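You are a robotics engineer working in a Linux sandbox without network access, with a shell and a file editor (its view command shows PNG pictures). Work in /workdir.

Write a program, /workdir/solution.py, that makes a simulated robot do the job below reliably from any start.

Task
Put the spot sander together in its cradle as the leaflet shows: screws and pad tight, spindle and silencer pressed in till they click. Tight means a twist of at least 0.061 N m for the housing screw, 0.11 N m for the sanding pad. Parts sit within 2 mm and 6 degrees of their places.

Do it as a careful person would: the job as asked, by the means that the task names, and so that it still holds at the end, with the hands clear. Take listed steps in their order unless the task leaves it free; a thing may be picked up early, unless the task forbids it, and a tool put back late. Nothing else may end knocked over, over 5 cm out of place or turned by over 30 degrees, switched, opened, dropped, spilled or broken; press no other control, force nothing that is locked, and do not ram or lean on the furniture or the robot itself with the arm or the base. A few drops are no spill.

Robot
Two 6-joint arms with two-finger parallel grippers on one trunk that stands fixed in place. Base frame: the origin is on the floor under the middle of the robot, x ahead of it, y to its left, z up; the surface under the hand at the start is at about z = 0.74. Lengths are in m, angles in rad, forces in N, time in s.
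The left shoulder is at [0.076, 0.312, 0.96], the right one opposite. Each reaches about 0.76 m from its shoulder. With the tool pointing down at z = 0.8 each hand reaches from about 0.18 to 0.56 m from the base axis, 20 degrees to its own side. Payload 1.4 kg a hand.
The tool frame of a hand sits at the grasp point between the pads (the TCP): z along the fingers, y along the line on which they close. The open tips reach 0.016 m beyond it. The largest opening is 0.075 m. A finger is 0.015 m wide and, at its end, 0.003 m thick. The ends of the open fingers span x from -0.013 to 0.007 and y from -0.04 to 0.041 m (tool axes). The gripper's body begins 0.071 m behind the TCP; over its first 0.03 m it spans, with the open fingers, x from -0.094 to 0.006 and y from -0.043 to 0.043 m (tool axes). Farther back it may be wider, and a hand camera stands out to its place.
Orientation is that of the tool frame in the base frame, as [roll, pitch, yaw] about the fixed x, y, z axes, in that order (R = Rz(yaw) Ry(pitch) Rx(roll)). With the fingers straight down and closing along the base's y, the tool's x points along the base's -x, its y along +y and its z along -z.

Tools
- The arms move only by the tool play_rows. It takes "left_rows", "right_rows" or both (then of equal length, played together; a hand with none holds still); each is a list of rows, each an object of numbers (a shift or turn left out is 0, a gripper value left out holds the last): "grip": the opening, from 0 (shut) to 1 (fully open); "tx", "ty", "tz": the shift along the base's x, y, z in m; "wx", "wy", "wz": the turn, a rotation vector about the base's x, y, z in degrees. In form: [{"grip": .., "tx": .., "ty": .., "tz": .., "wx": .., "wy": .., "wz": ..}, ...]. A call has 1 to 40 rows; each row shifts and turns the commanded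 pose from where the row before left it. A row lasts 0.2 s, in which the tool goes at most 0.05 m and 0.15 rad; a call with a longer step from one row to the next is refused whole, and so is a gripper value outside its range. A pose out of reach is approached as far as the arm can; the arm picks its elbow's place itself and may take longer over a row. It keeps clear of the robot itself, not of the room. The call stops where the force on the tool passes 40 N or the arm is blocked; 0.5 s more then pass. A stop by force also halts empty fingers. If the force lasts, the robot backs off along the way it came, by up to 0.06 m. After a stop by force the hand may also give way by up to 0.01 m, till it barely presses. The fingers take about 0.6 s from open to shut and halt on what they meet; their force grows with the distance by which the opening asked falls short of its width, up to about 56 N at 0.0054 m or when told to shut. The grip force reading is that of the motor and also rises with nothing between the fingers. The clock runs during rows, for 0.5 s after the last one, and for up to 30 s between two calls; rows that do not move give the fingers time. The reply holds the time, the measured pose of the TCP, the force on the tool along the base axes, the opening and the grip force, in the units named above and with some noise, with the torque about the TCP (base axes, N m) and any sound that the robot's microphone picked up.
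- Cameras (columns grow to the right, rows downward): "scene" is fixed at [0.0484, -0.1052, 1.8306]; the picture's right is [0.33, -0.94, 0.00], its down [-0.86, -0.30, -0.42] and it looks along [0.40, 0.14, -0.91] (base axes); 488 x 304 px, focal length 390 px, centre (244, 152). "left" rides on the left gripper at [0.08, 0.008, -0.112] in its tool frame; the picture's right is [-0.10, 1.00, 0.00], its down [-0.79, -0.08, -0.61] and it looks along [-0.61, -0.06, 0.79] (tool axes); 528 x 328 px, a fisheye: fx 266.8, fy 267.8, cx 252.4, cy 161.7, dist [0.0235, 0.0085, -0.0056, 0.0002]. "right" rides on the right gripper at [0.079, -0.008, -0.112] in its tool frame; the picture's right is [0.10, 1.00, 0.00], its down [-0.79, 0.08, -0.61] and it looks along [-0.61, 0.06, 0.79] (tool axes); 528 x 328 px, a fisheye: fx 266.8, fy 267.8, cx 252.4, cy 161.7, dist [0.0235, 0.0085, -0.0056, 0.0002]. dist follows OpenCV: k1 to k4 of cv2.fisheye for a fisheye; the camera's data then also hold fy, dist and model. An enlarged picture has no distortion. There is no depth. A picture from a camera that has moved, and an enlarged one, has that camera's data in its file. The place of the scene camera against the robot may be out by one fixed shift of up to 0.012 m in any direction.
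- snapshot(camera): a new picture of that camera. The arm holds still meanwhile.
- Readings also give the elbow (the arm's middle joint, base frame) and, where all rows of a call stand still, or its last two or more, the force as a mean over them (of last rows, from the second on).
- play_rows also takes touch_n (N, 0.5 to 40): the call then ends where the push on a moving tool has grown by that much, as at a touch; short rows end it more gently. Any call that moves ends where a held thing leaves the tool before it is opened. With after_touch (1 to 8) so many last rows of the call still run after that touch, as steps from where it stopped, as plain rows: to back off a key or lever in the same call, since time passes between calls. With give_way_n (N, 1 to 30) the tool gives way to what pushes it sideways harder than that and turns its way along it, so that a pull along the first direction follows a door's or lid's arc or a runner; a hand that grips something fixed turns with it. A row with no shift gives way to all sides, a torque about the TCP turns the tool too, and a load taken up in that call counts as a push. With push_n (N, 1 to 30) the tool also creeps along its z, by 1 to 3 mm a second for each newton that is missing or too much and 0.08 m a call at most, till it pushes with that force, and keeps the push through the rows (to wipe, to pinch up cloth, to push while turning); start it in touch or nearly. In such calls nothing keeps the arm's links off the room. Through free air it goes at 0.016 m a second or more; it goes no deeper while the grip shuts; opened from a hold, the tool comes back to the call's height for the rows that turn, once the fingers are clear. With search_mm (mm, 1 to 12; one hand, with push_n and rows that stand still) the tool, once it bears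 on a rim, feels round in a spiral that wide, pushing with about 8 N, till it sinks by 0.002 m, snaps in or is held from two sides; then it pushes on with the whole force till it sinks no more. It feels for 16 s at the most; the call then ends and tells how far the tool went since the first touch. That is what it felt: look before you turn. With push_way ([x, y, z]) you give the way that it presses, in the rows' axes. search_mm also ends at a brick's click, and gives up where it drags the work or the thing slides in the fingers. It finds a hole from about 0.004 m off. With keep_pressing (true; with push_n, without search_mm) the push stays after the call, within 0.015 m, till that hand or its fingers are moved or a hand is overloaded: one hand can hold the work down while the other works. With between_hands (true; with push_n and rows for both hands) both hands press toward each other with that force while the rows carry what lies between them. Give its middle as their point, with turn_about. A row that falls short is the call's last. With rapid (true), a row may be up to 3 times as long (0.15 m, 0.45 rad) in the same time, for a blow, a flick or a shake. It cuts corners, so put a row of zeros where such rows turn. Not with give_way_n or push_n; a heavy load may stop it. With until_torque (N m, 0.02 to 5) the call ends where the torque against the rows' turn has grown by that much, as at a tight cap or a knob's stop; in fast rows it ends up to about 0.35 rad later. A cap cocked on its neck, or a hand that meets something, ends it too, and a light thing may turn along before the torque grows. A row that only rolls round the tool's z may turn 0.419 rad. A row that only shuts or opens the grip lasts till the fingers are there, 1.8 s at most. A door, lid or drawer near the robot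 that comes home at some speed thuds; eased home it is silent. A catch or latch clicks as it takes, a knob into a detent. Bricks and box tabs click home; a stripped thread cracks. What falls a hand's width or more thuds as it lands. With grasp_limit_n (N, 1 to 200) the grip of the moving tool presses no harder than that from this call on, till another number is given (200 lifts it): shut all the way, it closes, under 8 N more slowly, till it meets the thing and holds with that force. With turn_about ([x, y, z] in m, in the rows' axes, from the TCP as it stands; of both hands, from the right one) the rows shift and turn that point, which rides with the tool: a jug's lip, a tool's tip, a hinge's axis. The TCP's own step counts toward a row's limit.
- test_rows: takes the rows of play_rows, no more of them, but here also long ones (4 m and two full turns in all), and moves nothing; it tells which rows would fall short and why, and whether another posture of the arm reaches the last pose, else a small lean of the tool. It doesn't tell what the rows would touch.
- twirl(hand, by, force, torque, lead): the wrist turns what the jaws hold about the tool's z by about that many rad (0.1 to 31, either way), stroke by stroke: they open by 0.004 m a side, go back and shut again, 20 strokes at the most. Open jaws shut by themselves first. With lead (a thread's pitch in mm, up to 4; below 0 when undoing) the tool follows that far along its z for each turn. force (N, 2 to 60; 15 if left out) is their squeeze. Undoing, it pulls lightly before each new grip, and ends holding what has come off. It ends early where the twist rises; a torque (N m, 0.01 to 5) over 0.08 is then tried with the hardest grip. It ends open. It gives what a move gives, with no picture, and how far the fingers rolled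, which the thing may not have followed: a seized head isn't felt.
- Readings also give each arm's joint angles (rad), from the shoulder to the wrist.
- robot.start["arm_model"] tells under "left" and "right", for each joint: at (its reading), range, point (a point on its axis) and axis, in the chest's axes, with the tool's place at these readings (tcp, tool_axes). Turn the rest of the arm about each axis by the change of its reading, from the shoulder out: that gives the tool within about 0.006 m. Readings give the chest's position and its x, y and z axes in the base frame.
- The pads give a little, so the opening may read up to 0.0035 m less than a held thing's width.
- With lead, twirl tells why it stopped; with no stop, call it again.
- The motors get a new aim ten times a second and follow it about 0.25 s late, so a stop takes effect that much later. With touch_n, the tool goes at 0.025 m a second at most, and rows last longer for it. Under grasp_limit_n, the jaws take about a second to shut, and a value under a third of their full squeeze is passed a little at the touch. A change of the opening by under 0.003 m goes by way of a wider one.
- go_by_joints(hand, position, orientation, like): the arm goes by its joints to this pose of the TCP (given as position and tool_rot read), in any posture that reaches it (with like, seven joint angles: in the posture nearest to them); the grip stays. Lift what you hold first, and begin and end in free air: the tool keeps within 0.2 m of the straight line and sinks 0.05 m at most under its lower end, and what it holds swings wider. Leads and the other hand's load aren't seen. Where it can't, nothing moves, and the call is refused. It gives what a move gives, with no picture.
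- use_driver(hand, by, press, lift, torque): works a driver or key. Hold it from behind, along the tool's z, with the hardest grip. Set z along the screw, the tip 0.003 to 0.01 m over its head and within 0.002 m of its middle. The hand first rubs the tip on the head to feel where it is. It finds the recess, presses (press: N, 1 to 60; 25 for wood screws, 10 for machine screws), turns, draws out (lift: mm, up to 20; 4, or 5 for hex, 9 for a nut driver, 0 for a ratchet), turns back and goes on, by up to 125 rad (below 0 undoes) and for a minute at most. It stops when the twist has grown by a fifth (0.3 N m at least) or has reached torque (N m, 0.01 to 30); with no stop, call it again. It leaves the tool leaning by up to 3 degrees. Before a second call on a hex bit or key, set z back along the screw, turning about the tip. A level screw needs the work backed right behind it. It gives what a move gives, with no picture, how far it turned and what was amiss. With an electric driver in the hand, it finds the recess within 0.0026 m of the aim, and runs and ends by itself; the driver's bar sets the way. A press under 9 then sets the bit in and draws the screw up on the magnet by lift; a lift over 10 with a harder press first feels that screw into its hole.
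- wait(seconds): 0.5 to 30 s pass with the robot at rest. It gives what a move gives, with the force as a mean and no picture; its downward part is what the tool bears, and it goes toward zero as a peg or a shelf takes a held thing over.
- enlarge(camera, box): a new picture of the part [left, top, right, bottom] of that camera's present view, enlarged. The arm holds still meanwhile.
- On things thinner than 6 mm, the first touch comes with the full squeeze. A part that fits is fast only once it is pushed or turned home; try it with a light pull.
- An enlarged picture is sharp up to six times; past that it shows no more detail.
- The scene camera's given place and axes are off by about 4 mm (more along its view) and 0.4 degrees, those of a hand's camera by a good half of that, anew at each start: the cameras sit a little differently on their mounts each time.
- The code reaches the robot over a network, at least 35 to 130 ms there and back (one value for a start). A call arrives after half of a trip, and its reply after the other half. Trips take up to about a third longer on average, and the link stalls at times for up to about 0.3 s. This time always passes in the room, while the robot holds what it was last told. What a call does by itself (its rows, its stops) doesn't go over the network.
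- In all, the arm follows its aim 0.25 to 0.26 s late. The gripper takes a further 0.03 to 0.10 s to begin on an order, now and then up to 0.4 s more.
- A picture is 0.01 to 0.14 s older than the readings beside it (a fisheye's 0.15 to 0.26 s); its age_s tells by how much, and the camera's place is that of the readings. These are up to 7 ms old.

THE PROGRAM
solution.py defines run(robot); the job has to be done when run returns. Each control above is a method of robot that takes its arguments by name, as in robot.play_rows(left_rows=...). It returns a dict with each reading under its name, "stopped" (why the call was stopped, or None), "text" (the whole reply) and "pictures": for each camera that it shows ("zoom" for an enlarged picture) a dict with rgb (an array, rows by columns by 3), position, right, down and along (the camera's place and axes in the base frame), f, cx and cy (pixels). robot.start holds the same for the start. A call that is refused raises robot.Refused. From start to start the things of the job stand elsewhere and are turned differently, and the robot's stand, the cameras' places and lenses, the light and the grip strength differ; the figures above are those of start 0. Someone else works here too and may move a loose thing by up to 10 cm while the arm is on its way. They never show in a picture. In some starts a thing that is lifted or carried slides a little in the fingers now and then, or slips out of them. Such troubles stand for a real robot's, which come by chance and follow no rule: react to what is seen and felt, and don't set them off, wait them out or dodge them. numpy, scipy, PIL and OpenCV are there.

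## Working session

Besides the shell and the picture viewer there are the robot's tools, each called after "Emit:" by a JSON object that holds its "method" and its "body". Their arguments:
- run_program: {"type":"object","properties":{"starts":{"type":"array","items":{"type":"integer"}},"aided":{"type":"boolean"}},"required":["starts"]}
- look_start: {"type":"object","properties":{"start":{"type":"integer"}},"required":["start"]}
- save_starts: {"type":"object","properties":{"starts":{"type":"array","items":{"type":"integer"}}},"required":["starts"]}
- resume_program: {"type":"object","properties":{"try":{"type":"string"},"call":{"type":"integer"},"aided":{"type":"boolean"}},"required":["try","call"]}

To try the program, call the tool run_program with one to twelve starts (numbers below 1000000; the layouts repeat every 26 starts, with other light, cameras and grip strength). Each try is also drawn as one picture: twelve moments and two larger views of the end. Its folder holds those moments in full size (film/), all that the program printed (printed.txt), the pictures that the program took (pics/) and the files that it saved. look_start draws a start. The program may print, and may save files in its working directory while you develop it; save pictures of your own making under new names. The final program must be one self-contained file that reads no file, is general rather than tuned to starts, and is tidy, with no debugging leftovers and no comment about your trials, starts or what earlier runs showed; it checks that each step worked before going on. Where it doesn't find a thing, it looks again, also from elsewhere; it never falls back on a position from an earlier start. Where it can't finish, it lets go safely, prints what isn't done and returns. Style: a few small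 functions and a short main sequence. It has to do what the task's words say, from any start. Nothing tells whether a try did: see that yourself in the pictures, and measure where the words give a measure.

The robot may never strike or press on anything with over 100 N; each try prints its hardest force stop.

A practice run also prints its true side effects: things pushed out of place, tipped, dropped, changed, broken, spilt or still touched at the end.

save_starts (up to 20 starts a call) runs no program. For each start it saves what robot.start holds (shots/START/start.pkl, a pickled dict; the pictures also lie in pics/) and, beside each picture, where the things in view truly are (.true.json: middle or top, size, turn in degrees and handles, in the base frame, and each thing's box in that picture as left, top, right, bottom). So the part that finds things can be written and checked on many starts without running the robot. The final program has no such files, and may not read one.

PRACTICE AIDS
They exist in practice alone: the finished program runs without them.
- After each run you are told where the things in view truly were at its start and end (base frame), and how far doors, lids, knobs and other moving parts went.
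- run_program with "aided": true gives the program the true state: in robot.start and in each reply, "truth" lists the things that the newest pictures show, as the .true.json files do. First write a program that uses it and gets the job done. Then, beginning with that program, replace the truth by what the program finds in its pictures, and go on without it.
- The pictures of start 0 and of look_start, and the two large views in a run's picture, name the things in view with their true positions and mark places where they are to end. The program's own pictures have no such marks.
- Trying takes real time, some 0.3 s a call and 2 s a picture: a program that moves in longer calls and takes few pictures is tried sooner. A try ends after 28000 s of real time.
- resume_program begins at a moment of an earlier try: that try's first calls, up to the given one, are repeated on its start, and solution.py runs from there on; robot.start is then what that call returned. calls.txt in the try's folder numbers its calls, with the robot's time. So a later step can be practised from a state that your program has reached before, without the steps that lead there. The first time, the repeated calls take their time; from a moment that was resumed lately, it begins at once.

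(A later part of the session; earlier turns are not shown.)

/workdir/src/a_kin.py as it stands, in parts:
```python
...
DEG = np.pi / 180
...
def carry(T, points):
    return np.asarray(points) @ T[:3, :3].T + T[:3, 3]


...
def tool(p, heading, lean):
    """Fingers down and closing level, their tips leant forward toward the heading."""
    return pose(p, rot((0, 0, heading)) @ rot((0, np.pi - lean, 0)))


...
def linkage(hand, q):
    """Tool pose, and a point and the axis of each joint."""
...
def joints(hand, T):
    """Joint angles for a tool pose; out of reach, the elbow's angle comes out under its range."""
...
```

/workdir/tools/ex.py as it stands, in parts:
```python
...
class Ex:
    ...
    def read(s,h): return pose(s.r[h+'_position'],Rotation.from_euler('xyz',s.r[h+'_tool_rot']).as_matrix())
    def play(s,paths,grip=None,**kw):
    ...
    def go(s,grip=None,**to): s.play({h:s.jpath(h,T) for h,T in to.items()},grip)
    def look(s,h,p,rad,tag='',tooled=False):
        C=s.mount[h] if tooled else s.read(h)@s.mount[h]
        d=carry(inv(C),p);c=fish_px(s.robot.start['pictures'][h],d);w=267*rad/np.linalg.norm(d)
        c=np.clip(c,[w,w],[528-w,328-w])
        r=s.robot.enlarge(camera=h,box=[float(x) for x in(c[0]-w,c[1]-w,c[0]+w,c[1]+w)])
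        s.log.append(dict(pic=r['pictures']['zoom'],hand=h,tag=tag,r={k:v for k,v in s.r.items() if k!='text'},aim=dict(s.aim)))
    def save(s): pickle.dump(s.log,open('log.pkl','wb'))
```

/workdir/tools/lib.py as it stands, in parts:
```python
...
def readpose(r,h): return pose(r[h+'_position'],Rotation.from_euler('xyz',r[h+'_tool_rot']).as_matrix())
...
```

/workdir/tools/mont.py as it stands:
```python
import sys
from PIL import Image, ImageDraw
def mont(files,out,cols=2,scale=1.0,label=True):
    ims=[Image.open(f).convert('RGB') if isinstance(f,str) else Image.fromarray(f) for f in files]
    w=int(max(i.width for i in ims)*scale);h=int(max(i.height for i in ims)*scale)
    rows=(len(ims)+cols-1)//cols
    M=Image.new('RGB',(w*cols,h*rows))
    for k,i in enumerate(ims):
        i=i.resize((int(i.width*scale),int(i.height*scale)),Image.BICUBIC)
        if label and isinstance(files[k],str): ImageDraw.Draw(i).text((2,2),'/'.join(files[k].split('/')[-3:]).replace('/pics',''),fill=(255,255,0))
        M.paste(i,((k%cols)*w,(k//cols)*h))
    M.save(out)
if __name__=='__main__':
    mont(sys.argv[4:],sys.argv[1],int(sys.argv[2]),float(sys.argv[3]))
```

View /workdir/v/a.png

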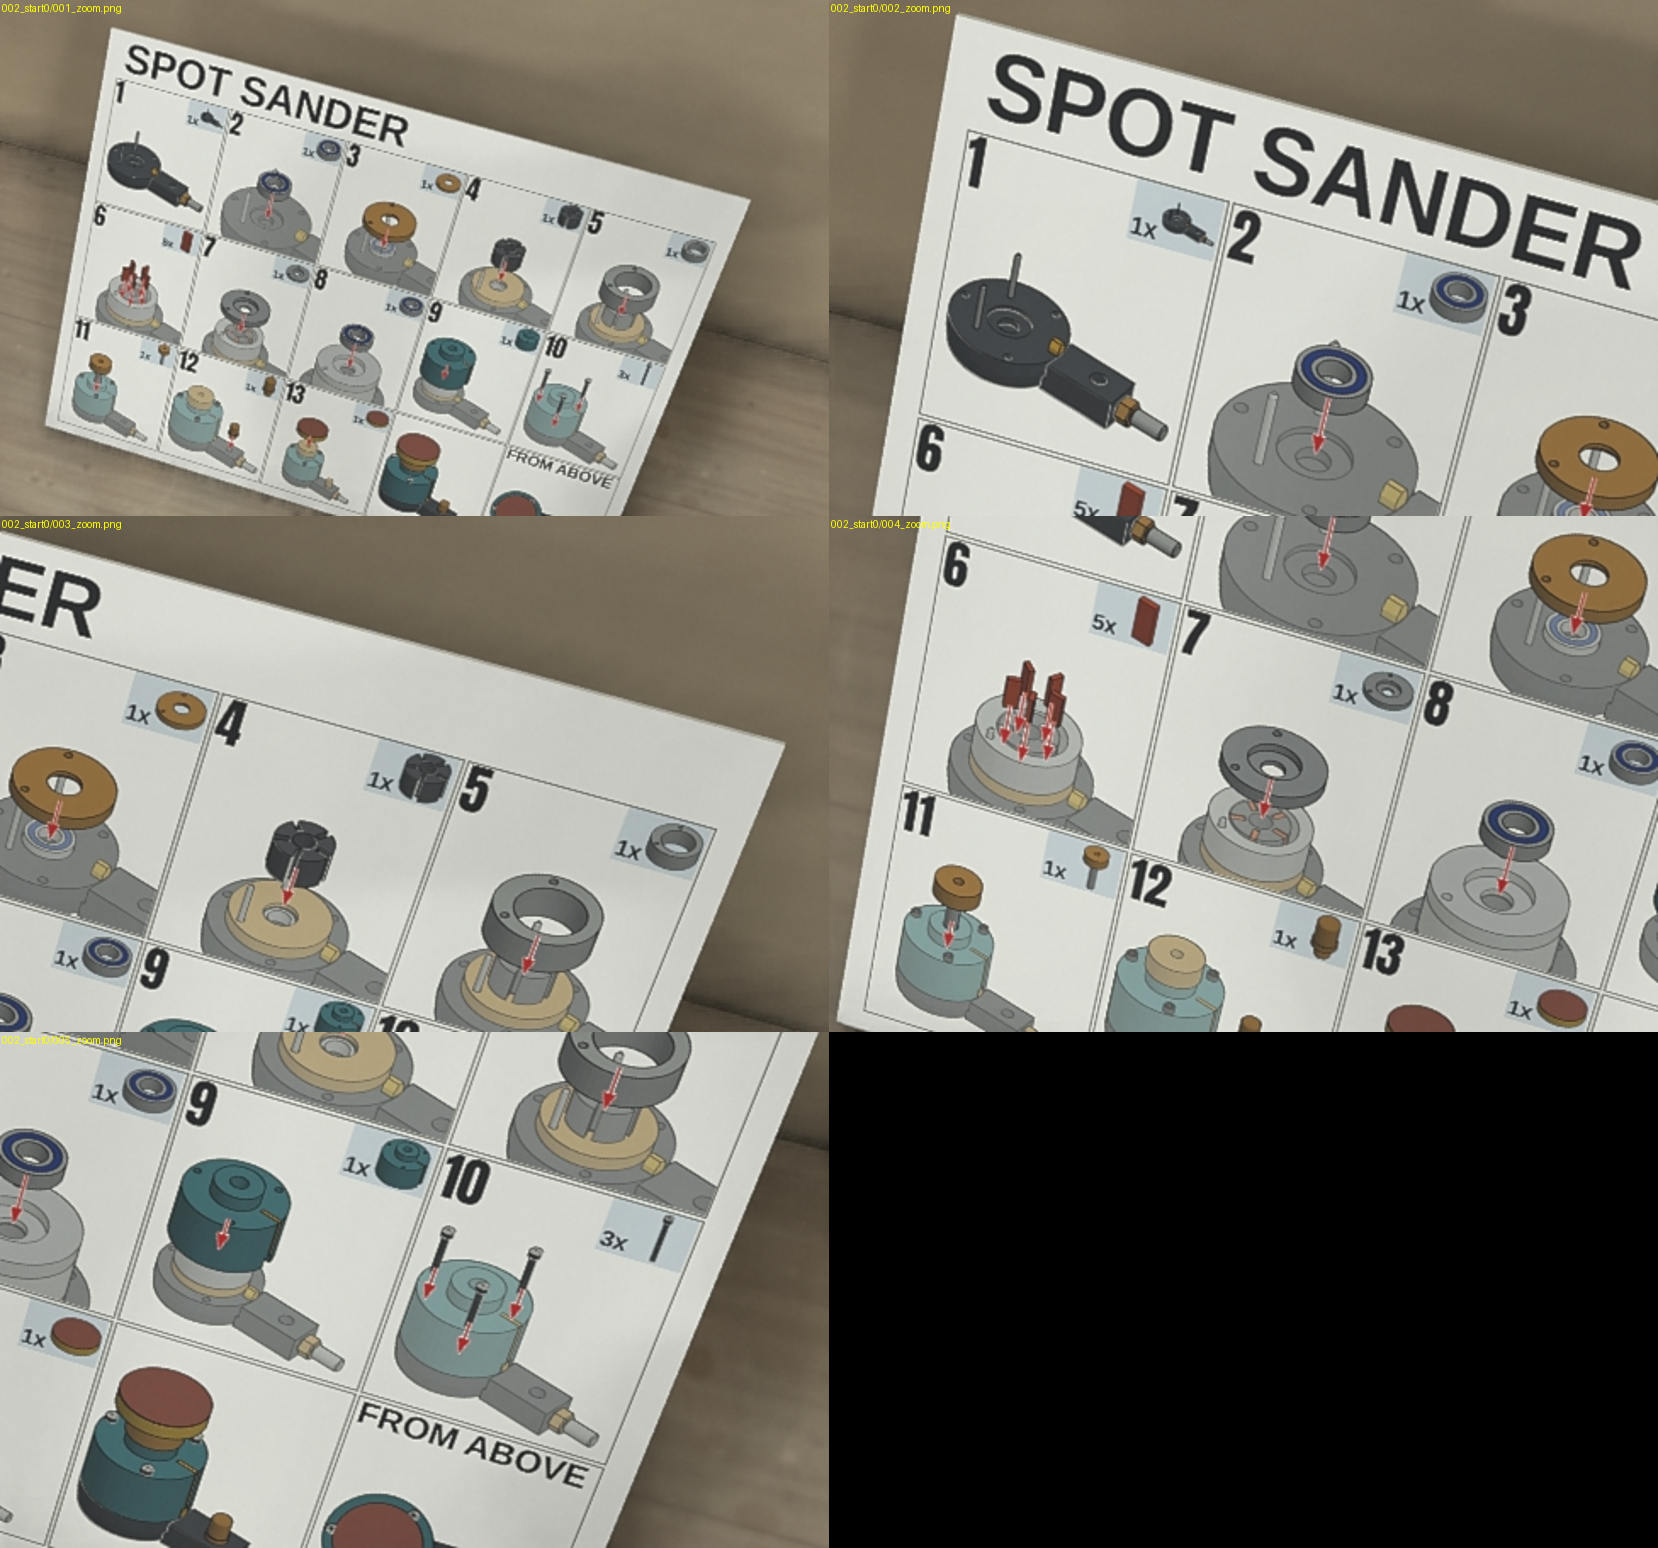

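View /workdir/v/b.png

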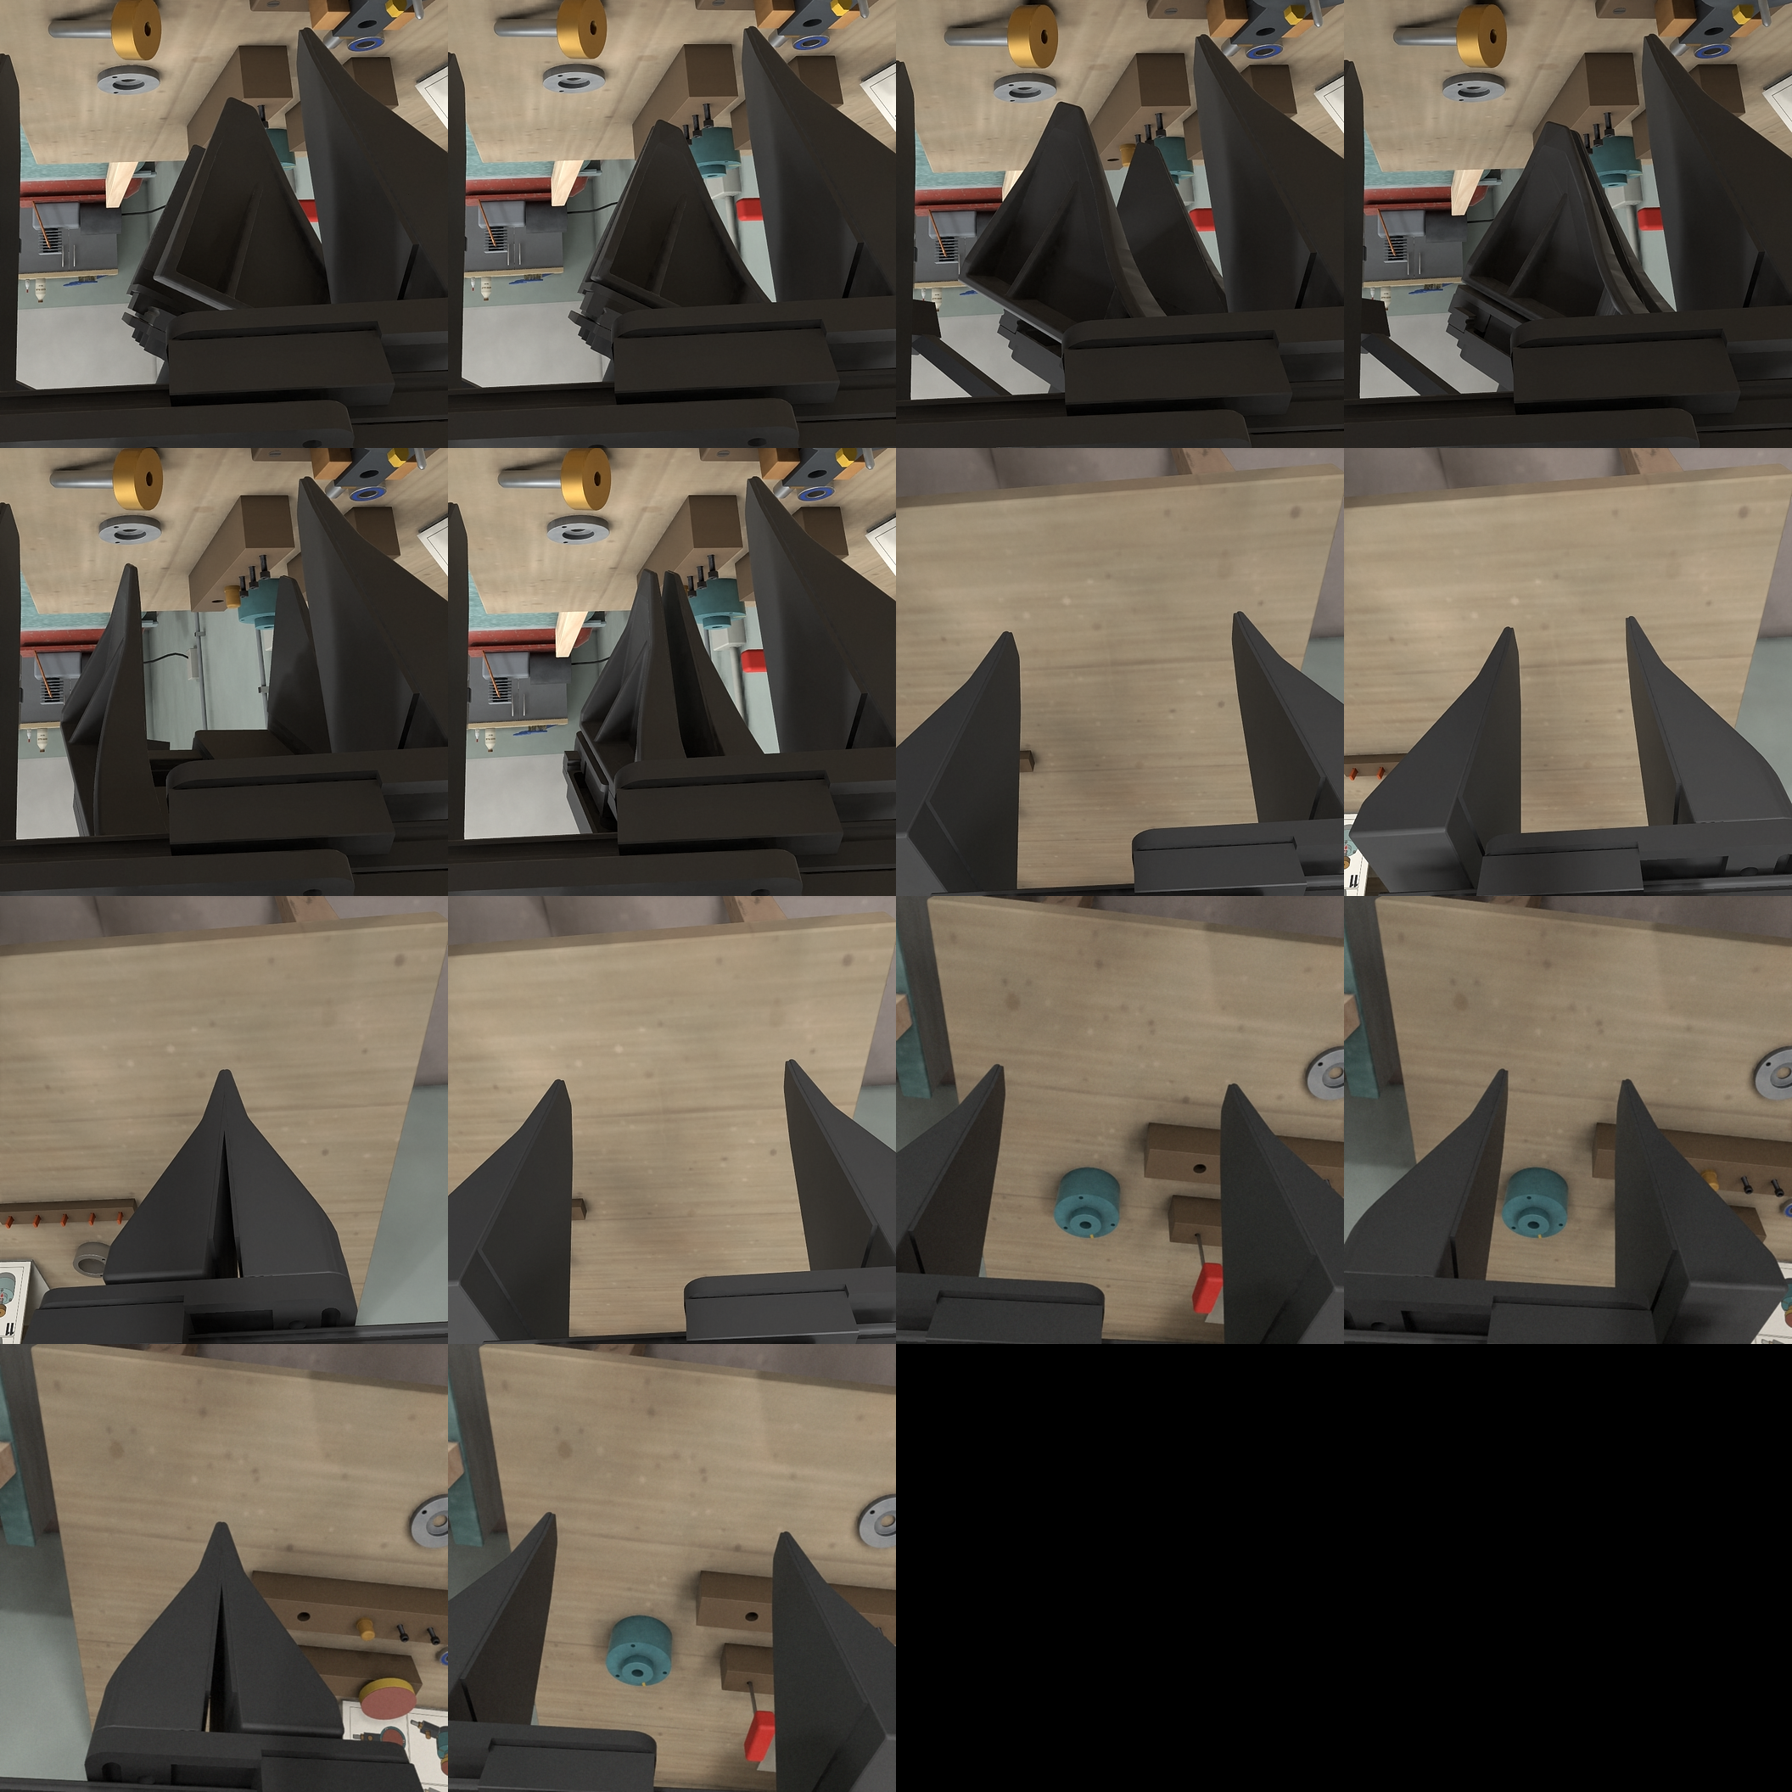

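```bash
cd /workdir && cat > tools/lays.py <<'E'
import json,glob,numpy as np
def layout(st):
    out=[]
    for f in sorted(glob.glob(f'/workdir/shots/{st}/pics/*.true.json')):
        for x in json.load(open(f))['things']:
            if not any(y['name']==x['name'] and np.allclose(y['centre'],x['centre']) for y in out): out.append(x)
    return out
CR={6:(.51,-.09),15:(.51,-.09),1:(.51,-.04),4:(.51,-.04),8:(.51,-.04),14:(.51,-.04),5:(.51,.06),7:(.51,.11),19:(.46,-.14)}
def cradle_at(st): return CR.get(st,(.51,.01))
E
python3 - <<'E'
import sys;sys.path[:0]=['tools']
from lays import *
sh={'ball bearing':'be','bronze end plate':'BR','slotted rotor':'ro','motor cylinder':'cy','grey end plate':'GR','motor housing':'HO','sander spindle':'sp'}
for st in range(20):
    c=cradle_at(st);s=f'{st:2d} c{c[1]:+.2f} '
    for n in sh:
      for x in layout(st):
        if x['name']==n:
            p=x['centre'];d=[np.hypot(p[0]-.06,p[1]-y) for y in(.3,-.3)]
            s+=f"{sh[n]}({(p[0]-c[0])*100:+.0f},{(p[1]-c[1])*100:+.0f}){'LR'[int(np.argmin(d))]}{min(d)*100:.0f} "
    print(s)
E
```

```text
 0 c+0.01 be(-19,+16)L29 be(+5,-16)R52 BR(+0,+10)L49 ro(+8,+7)L57 cy(+16,+25)L61 GR(-13,-25)R33 HO(+7,-48)R54 sp(-16,-12)R35 
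 1 c-0.04 be(-19,+0)R37 be(+10,-14)R56 BR(-7,+17)L42 ro(+3,+12)L53 cy(-13,+8)L42 GR(-18,-27)R27 HO(-12,-40)R35 sp(-11,-27)R34 
 2 c+0.01 be(-13,+14)L36 be(-19,+4)L36 BR(-11,-1)L46 ro(-4,+14)L43 cy(-5,+36)L40 GR(+4,-18)R51 HO(-8,-44)R39 sp(+6,-39)R52 
 3 c+0.01 be(-11,+19)L35 be(+5,-16)R53 BR(+11,+3)L62 ro(+16,+25)L61 cy(-11,+3)L43 GR(-16,-7)R37 HO(-11,-38)R35 sp(-14,-22)R33 
 4 c-0.04 be(+3,+14)L51 be(+10,-11)R58 BR(-17,+14)L34 ro(-5,+13)L45 cy(-3,+35)L42 GR(-9,-4)R42 HO(-14,-40)R35 sp(-14,-21)R32 
 5 c+0.06 be(-5,+27)L40 be(-15,-50)R33 BR(+14,+25)L59 ro(+6,+9)L53 cy(-12,+15)L34 GR(-18,-3)L38 HO(+10,-45)R56 sp(-13,-34)R32 
 6 c-0.09 be(-20,+4)R35 be(-14,+21)L36 BR(+11,+14)L61 ro(+9,-7)R56 cy(-6,+26)L41 GR(-11,-19)R34 HO(-13,-44)R40 sp(-19,-34)R29 
 7 c+0.11 be(-3,+34)L45 be(+12,-8)L63 BR(-16,+25)L30 ro(-20,+14)L25 cy(-10,-11)R46 GR(-22,-7)L35 HO(-14,-29)R33 sp(+10,-18)R59 
 8 c-0.04 be(-8,-1)R45 be(-17,-25)R28 BR(-10,+35)L35 ro(+10,+17)L57 cy(-0,+17)L48 GR(-14,-11)R35 HO(-16,-34)R30 sp(-10,-21)R35 
 9 c+0.01 be(-10,+19)L36 be(+6,-16)R53 BR(+19,+36)L64 ro(-5,+34)L40 cy(-2,+22)L44 GR(-10,+9)L41 HO(-13,-42)R34 sp(-9,-16)R39 
10 c+0.01 be(-7,+21)L39 be(-6,+10)L43 BR(-6,+28)L39 ro(-3,+36)L43 cy(-15,+12)L35 GR(-15,-32)R30 HO(+3,-44)R50 sp(-13,-17)R35 
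11 c+0.01 be(-3,+11)L46 be(-19,+12)L32 BR(-15,-2)R42 ro(-4,+33)L41 cy(+24,+26)L69 GR(+9,-6)R59 HO(-13,-42)R34 sp(-16,-31)R29 
12 c+0.01 be(+6,-14)R54 be(-15,-7)R39 BR(-11,+6)L41 ro(-8,+27)L37 cy(+3,+37)L48 GR(-16,-21)R30 HO(-10,-49)R40 sp(-19,-32)R26 
13 c+0.01 be(+1,+12)L49 be(-14,-37)R32 BR(-8,+27)L37 ro(+12,+32)L57 cy(-7,+13)L41 GR(-11,-25)R34 HO(-14,-47)R35 sp(+9,-12)R57 
14 c-0.04 be(-10,+33)L35 be(-15,+0)R40 BR(-10,+25)L37 ro(-10,-16)R37 cy(-5,+16)L44 GR(-10,-27)R35 HO(-9,-46)R42 sp(-13,-7)R37 
15 c-0.09 be(-1,+33)L45 be(-9,-15)R37 BR(-10,+18)L41 ro(+1,+15)L52 cy(-10,-5)R39 GR(-18,-4)R32 HO(-14,-33)R33 sp(-12,-47)R42 
16 c+0.01 be(-18,+2)L38 be(-11,-7)R42 BR(+1,+41)L48 ro(+12,-3)R63 cy(-2,+25)L43 GR(-18,-29)R27 HO(-16,-16)R32 sp(+2,-14)R50 
17 c+0.01 be(-16,-2)R41 be(-10,+20)L36 BR(-15,+28)L30 ro(-3,+12)L45 cy(-18,+6)L36 GR(-9,+4)L44 HO(+4,-50)R52 sp(-12,-25)R33 
18 c+0.01 be(-10,-6)R44 be(-5,-48)R43 BR(+9,+5)L59 ro(-19,+14)L30 cy(-7,+26)L38 GR(-12,-30)R33 HO(-16,-46)R32 sp(-11,-15)R38 
19 c-0.14 be(+11,+32)L53 be(-18,-8)R23 BR(-6,+30)L37 ro(-18,+11)R35 cy(+1,+40)L41 GR(+9,-10)R50 HO(-14,-38)R34 sp(-15,-18)R25 
```

```bash
cd /workdir && cat tools/e2.py tools/an1.py tools/an2.py && cat > tools/an3.py <<'E'
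exec(open('tools/lib.py').read())
for d in sorted(glob.glob('runs/00[45]_start*')):
    L=[x for x in pickle.load(open(d+'/log.pkl','rb')) if 'pic' not in x]
    for h in('left','right'):
        A=np.array([joints(h,x['aim'][h]) for x in L]);Q=np.array([joints(h,readpose(x['r'],h)) for x in L])
        dA=np.diff(A,axis=0);lag=(A-Q)[1:]*1e3;Q=Q[1:]
        s=d[5:]+' '+h[0]
        for j in range(6):
            ok=(np.abs(dA[:,j])>.03)&(np.abs(lag).max(1)<60)
            g=[]
            for q in Q[ok]:
                T,p,a=linkage(h,q);g.append(np.cross(a[j],(T[:3,3]-.12*T[:3,2]-.044*T[:3,0])-p[j])[2])
            X=np.c_[np.ones(ok.sum()),np.sign(dA[ok,j])]
            c=np.linalg.lstsq(X,lag[ok,j],rcond=None)[0];r0=(lag[ok,j]-X@c).std()
            X=np.c_[X,g];c2=np.linalg.lstsq(X,lag[ok,j],rcond=None)[0]
            s+=f' |{c[0]:.1f} h{c[1]:.1f} ({r0:.1f},{(lag[ok,j]-X@c2).std():.1f})'
        print(s)
E
python3 tools/an3.py
```

```text
def run(robot):
    t0=time.time()
    e=Ex(robot);tr={}
    for x in robot.start['truth']: tr.setdefault(x['name'],[]).append(np.array(x['centre']))
    o=max(tr['housing screw'],key=lambda c:c[1]);C=np.array([o[0]+.025,o[1]+.2,.775])
    def at(h,p,psi,lean,back,up):
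        hd=bearing_from(h,p)+psi*DEG
        return tool(p+[-back*np.cos(hd),-back*np.sin(hd),up],hd,lean*DEG)
    for h in('left','right'):
        home=e.aim[h]
        for g in(1,.5,0,1):
            e.play({h:[e.aim[h]]},grip=g); e.play({h:[e.aim[h]]*2})
            e.look(h,[0,0,-.005],.06,'fing',True)
        e.go(**{h:at(h,C,0,30,.03,.16)}); e.look(h,C,.11,'cradle')
        for psi,lean,back,up in[(0,30,.02,.08),(0,35,0,.06),(35,35,.02,.07),(-35,35,.02,.07),(-20,20,.06,.07),(20,15,.08,.1),(0,45,.03,.06)]:
            e.go(**{h:at(h,C,psi,lean,back,up)}); e.look(h,C+[0,-.015,0],.075,'cradle')
        T=at(h,C,0,30,.02,.07)
        if h=='left':
            e.go(**{h:T})
            for ax in range(3):
                for st in [.002]*3+[-.002]*6+[.002]*3:
                    e.play({h:[shifted(e.aim[h],np.eye(3)[ax]*st)]}); e.look(h,C+[0,-.015,0],.075,'step')
        e.go(**{h:at(h,C,0,30,.03,.16)})
        e.go(**{h:home})
    e.save();print(time.time()-t0)
exec(open('tools/lib.py').read())
from scipy.optimize import least_squares
g=[(CRADLE,I4),(HEAD,I4)]
out={}
for st,y in((0,.01),(1,-.04),(3,.01),(10,.01)):
    L=[x for x in pickle.load(open(f'runs/004_start{st}/log.pkl','rb')) if x.get('tag') in('cradle','step')]
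    B=flat(.51,y,.74);D=[]
    for x in L:
        v=View(x['pic']);sh,sc=best_shift(v,g,B,110);T=swung(v,B,sh)
        f=fit([v],g,T,doubt(10,5),(14,10,8,5,3,2))
        if f.match<.75: print('bad',st,x['hand'],x['tag'],f.match,sh,sc);continue
        h=x['hand'];R=readpose(x['r'],h);M=inv(R)@v.T
        D.append(dict(h=h,tag=x['tag'],C=B@inv(f.T)@v.T,R=R,M=M,aim=x['aim'][h],F=x['r'][h+'_contact_force'],tq=x['r'][h+'_ft_torque']))
    out[st]=D
pickle.dump(out,open('v/an1.pkl','wb'))
exec(open('tools/lib.py').read())
from scipy.optimize import least_squares
out=pickle.load(open('v/an1.pkl','rb'))
for st,D in out.items():
  for h in('left','right'):
    E=[d for d in D if d['h']==h]
    M=E[0]['M']
    def dq(d,m): return joints(h,d['C']@inv(nudged(M,m)))-joints(h,d['R'])
    def res(m):
        X=np.array([dq(d,m) for d in E]);return np.r_[((X-X.mean(0))/.003).ravel(),m[:3]/.002,m[3:]/.004]
    m=least_squares(res,np.zeros(6)).x
    X=np.array([dq(d,m) for d in E])
    print(st,h,'mount',fmt(m),'mean dq mrad',X.mean(0)*1e3,'sd',X.std(0)*1e3)
    if st==1 and h=='left':
        for d,x in zip(E,X):
            print(d['tag'][:2],'true-read',(1e3*x).round(0),' read-aim',(1e3*(joints(h,d['R'])-joints(h,d['aim']))).round(0),'tcp-aim',((d['C']@inv(M))[:3,3]-d['aim'][:3,3])*1e3)
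004_start0 l |1.5 h3.4 (1.6,1.6) |4.1 h6.4 (4.4,4.2) |-2.7 h10.0 (4.9,4.8) |-1.6 h9.8 (3.8,3.2) |-0.5 h5.6 (1.3,0.4) |2.5 h6.6 (4.4,4.4)
004_start0 r |-1.3 h3.4 (1.8,1.8) |1.4 h4.9 (4.8,2.7) |0.0 h7.0 (9.4,9.4) |-1.6 h7.6 (6.2,6.2) |1.3 h4.4 (1.1,0.7) |-3.4 h4.7 (1.5,1.5)
004_start1 l |0.8 h3.1 (1.4,1.4) |-4.4 h5.1 (4.7,4.5) |7.6 h8.9 (8.2,8.2) |-6.3 h9.5 (5.7,5.3) |-0.4 h4.8 (2.3,0.7) |0.2 h4.0 (2.2,2.2)
004_start1 r |-0.2 h3.2 (1.8,1.8) |-0.7 h6.7 (2.6,2.4) |0.7 h6.5 (5.0,3.8) |-2.4 h6.7 (3.3,3.0) |-1.1 h5.4 (2.1,1.7) |0.1 h5.2 (3.1,3.1)
004_start10 l |0.6 h3.6 (1.2,1.2) |1.4 h5.2 (1.0,0.9) |-3.9 h4.2 (3.0,2.9) |3.6 h3.9 (4.4,4.3) |0.9 h3.8 (0.4,0.3) |0.5 h6.6 (2.4,2.4)
004_start10 r |-0.2 h3.8 (1.4,1.4) |-0.6 h6.8 (3.0,2.8) |-2.1 h5.0 (8.2,8.2) |0.3 h7.0 (5.9,5.9) |-0.5 h5.5 (2.0,1.9) |-0.0 h3.4 (3.4,3.4)
004_start3 l |-0.6 h3.4 (2.5,2.5) |-1.9 h1.4 (4.6,4.4) |1.8 h5.1 (11.1,9.6) |1.3 h9.5 (4.8,4.0) |0.4 h4.1 (3.5,0.3) |0.4 h6.9 (3.4,3.4)
004_start3 r |-0.5 h3.5 (2.7,2.7) |1.1 h7.4 (4.2,4.2) |-2.8 h11.2 (5.1,3.9) |1.0 h7.0 (6.3,3.7) |-0.3 h3.4 (2.4,0.7) |-1.4 h4.7 (3.4,3.4)
005_start0 l |0.1 h2.6 (2.6,2.6) |6.2 h11.8 (4.7,4.2) |-14.2 h17.3 (9.6,8.6) |6.6 h6.8 (8.8,8.8) |-2.1 h4.9 (2.1,2.1) |0.9 h5.2 (2.4,2.4)
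005_start0 r |0.7 h2.9 (2.3,2.3) |1.8 h8.5 (6.4,6.4) |0.8 h7.3 (11.3,11.3) |-3.2 h5.6 (7.4,7.1) |0.9 h3.8 (2.5,2.4) |0.3 h4.9 (2.1,2.1)
005_start10 l |-1.3 h2.8 (2.1,2.1) |0.5 h7.1 (6.6,6.6) |-0.6 h5.5 (10.4,10.4) |0.6 h2.1 (9.3,9.3) |-0.8 h3.3 (2.0,1.8) |-0.1 h5.8 (3.0,3.0)
005_start10 r |0.4 h3.7 (1.6,1.6) |1.0 h7.5 (3.6,3.5) |-0.1 h5.2 (10.8,10.8) |-0.8 h3.3 (4.6,4.5) |-0.4 h3.6 (2.8,2.3) |0.0 h3.8 (2.7,2.7)
```

```bash
cd /workdir && cat > tools/e4.py <<'E'
def run(robot):
    e=Ex(robot);tr={}
    for x in robot.start['truth']: tr.setdefault(x['name'],[]).append(np.array(x['centre']))
    o=max(tr['housing screw'],key=lambda c:c[1]);C=np.array([o[0]+.025,o[1]+.2,.775])
    e.go(left=tool((.36,.3,.93),0,20*DEG),right=tool((.36,-.3,.93),0,20*DEG))
    for g in(1,.6,.3,0):
        e.play({h:[e.aim[h]]*4 for h in e.aim},grip=g)
        for h in e.aim:
            e.look(h,[0,0,-.005],.05 if g>.5 else .03,'fing',True)
    e.play({h:[e.aim[h]]*4 for h in e.aim},grip=1)
    e.go(left=tool((.33,.22,.90),-60*DEG,40*DEG))
    for k,(hd,g) in enumerate(((30,1),(30,0),(70,1),(110,1),(110,0),(-10,1))):
        e.go(right=tool((.43,-.03,.83),hd*DEG,15*DEG))
        e.play({'right':[e.aim['right']]*4},grip=g)
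        e.look('left',e.read('right')[:3,3]+[0,0,.01],.045,'hand')
        e.look('right',C-[0,0,.02],.09,'rc');e.look('left',C-[0,0,.02],.09,'lc')
    e.go(right=tool((.43,-.03,.83),30*DEG,15*DEG))
    e.go(left=tool((.30,.28,.92),-65*DEG,55*DEG))
    for hd in(30,70,-10):
        e.go(right=tool((.43,-.03,.83),hd*DEG,15*DEG))
        e.look('left',carry(e.read('right'),[0,0,-.09]),.16,'whole')
        e.look('right',C-[0,0,.02],.09,'rc');e.look('left',C-[0,0,.02],.09,'lc')
    e.save()
E
cat src/a_kin.py tools/ex.py tools/e4.py > solution.py
```

```text
(no output)
```

Emit:
{"method": "run_program", "body": {"starts": [0,10], "aided": true}}

```text
start 0: the program ran to its end; ended at 43 s after 59 calls; force stops 0; side effects: none; picture: runs/006_start0/film.png
truly, at the start (base frame, m): ball bearing middle [0.324, 0.17, 0.744], turned 142.0 degrees; ball bearing middle [0.562, -0.151, 0.744], turned -36.0 degrees; bronze end plate middle [0.512, 0.108, 0.744], turned -149.0 degrees; slotted rotor middle [0.586, 0.084, 0.751], turned -70.0 degrees; motor cylinder middle [0.67, 0.258, 0.75], turned -108.0 degrees; grey end plate middle [0.382, -0.239, 0.744], turned 5.0 degrees; motor housing middle [0.578, -0.467, 0.768], turned 14.0 degrees; housing screw middle [0.485, -0.19, 0.777], turned -90.0 degrees; housing screw middle [0.485, -0.222, 0.777], turned -90.0 degrees; housing screw middle [0.485, -0.254, 0.777], turned -90.0 degrees; sander spindle middle [0.351, -0.112, 0.754], turned 113.0 degrees; exhaust silencer middle [0.485, -0.292, 0.79], turned -90.0 degrees; sanding pad middle [0.59, -0.235, 0.789], turned -90.0 degrees; tee handle hex key middle [0.589, -0.333, 0.806], turned -90.0 degrees
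truly, at the end (base frame, m): ball bearing middle [0.324, 0.17, 0.744], turned 142.0 degrees; ball bearing middle [0.562, -0.151, 0.744], turned -36.0 degrees; bronze end plate middle [0.512, 0.108, 0.744], turned -149.0 degrees; slotted rotor middle [0.586, 0.084, 0.751], turned -70.0 degrees; motor cylinder middle [0.67, 0.258, 0.75], turned -108.0 degrees; rotor vane middle [0.57, 0.318, 0.757], turned 0.0 degrees; rotor vane middle [0.57, 0.284, 0.757], turned 0.0 degrees; rotor vane middle [0.57, 0.25, 0.757], turned 0.0 degrees; rotor vane middle [0.57, 0.216, 0.757], turned 0.0 degrees; rotor vane middle [0.57, 0.182, 0.757], turned 0.0 degrees; grey end plate middle [0.382, -0.239, 0.744], turned 5.0 degrees; motor housing middle [0.578, -0.467, 0.768], turned 14.0 degrees; housing screw middle [0.485, -0.19, 0.777], turned -90.0 degrees; housing screw middle [0.485, -0.222, 0.777], turned -90.0 degrees; housing screw middle [0.485, -0.254, 0.777], turned -90.0 degrees; sander spindle middle [0.351, -0.112, 0.754], turned 113.0 degrees

start 10: the program ran to its end; ended at 44 s after 59 calls; force stops 0; side effects: none; picture: runs/006_start10/film.png
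truly, at the start (base frame, m): ball bearing middle [0.442, 0.221, 0.744], turned -161.0 degrees; ball bearing middle [0.451, 0.112, 0.744], turned -165.0 degrees; bronze end plate middle [0.451, 0.295, 0.744], turned 17.0 degrees; slotted rotor middle [0.483, 0.37, 0.751], turned -119.0 degrees; motor cylinder middle [0.363, 0.126, 0.75], turned -137.0 degrees; rotor vane middle [0.57, 0.318, 0.757], turned 0.0 degrees; rotor vane middle [0.57, 0.284, 0.757], turned 0.0 degrees; rotor vane middle [0.57, 0.25, 0.757], turned 0.0 degrees; grey end plate middle [0.356, -0.314, 0.744], turned -139.0 degrees; motor housing middle [0.542, -0.43, 0.768], turned -9.0 degrees; housing screw middle [0.485, -0.19, 0.777], turned -90.0 degrees; housing screw middle [0.485, -0.222, 0.777], turned -90.0 degrees; housing screw middle [0.485, -0.254, 0.777], turned -90.0 degrees; sander spindle middle [0.382, -0.16, 0.754], turned 99.0 degrees; exhaust silencer middle [0.485, -0.292, 0.79], turned -90.0 degrees; sanding pad middle [0.59, -0.235, 0.789], turned -90.0 degrees
truly, at the end (base frame, m): ball bearing middle [0.442, 0.221, 0.744], turned -161.0 degrees; ball bearing middle [0.451, 0.112, 0.744], turned -165.0 degrees; bronze end plate middle [0.451, 0.295, 0.744], turned 17.0 degrees; slotted rotor middle [0.483, 0.37, 0.751], turned -119.0 degrees; motor cylinder middle [0.363, 0.126, 0.75], turned -137.0 degrees; rotor vane middle [0.57, 0.318, 0.757], turned 0.0 degrees; rotor vane middle [0.57, 0.284, 0.757], turned 0.0 degrees; rotor vane middle [0.57, 0.25, 0.757], turned 0.0 degrees; rotor vane middle [0.57, 0.216, 0.757], turned 0.0 degrees; rotor vane middle [0.57, 0.182, 0.757], turned 0.0 degrees; grey end plate middle [0.356, -0.314, 0.744], turned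 -139.0 degrees; motor housing middle [0.542, -0.43, 0.768], turned -9.0 degrees; housing screw middle [0.485, -0.19, 0.777], turned -90.0 degrees; housing screw middle [0.485, -0.222, 0.777], turned -90.0 degrees; housing screw middle [0.485, -0.254, 0.777], turned -90.0 degrees; sander spindle middle [0.382, -0.16, 0.754], turned 99.0 degrees
```

```bash
cd /workdir && python3 - <<'E'
exec(open('tools/lib.py').read())
L=pickle.load(open('runs/006_start0/log.pkl','rb'))
ims=[x['pic']['rgb'] for x in L if x.get('tag')=='hand']+[x['pic']['rgb'] for x in L if x.get('tag')=='whole']
ims=[(255*(i/255)**.6).astype(np.uint8) for i in ims]
mont(ims,'v/b.png',3,1)
E
```

```text
(no output)
```

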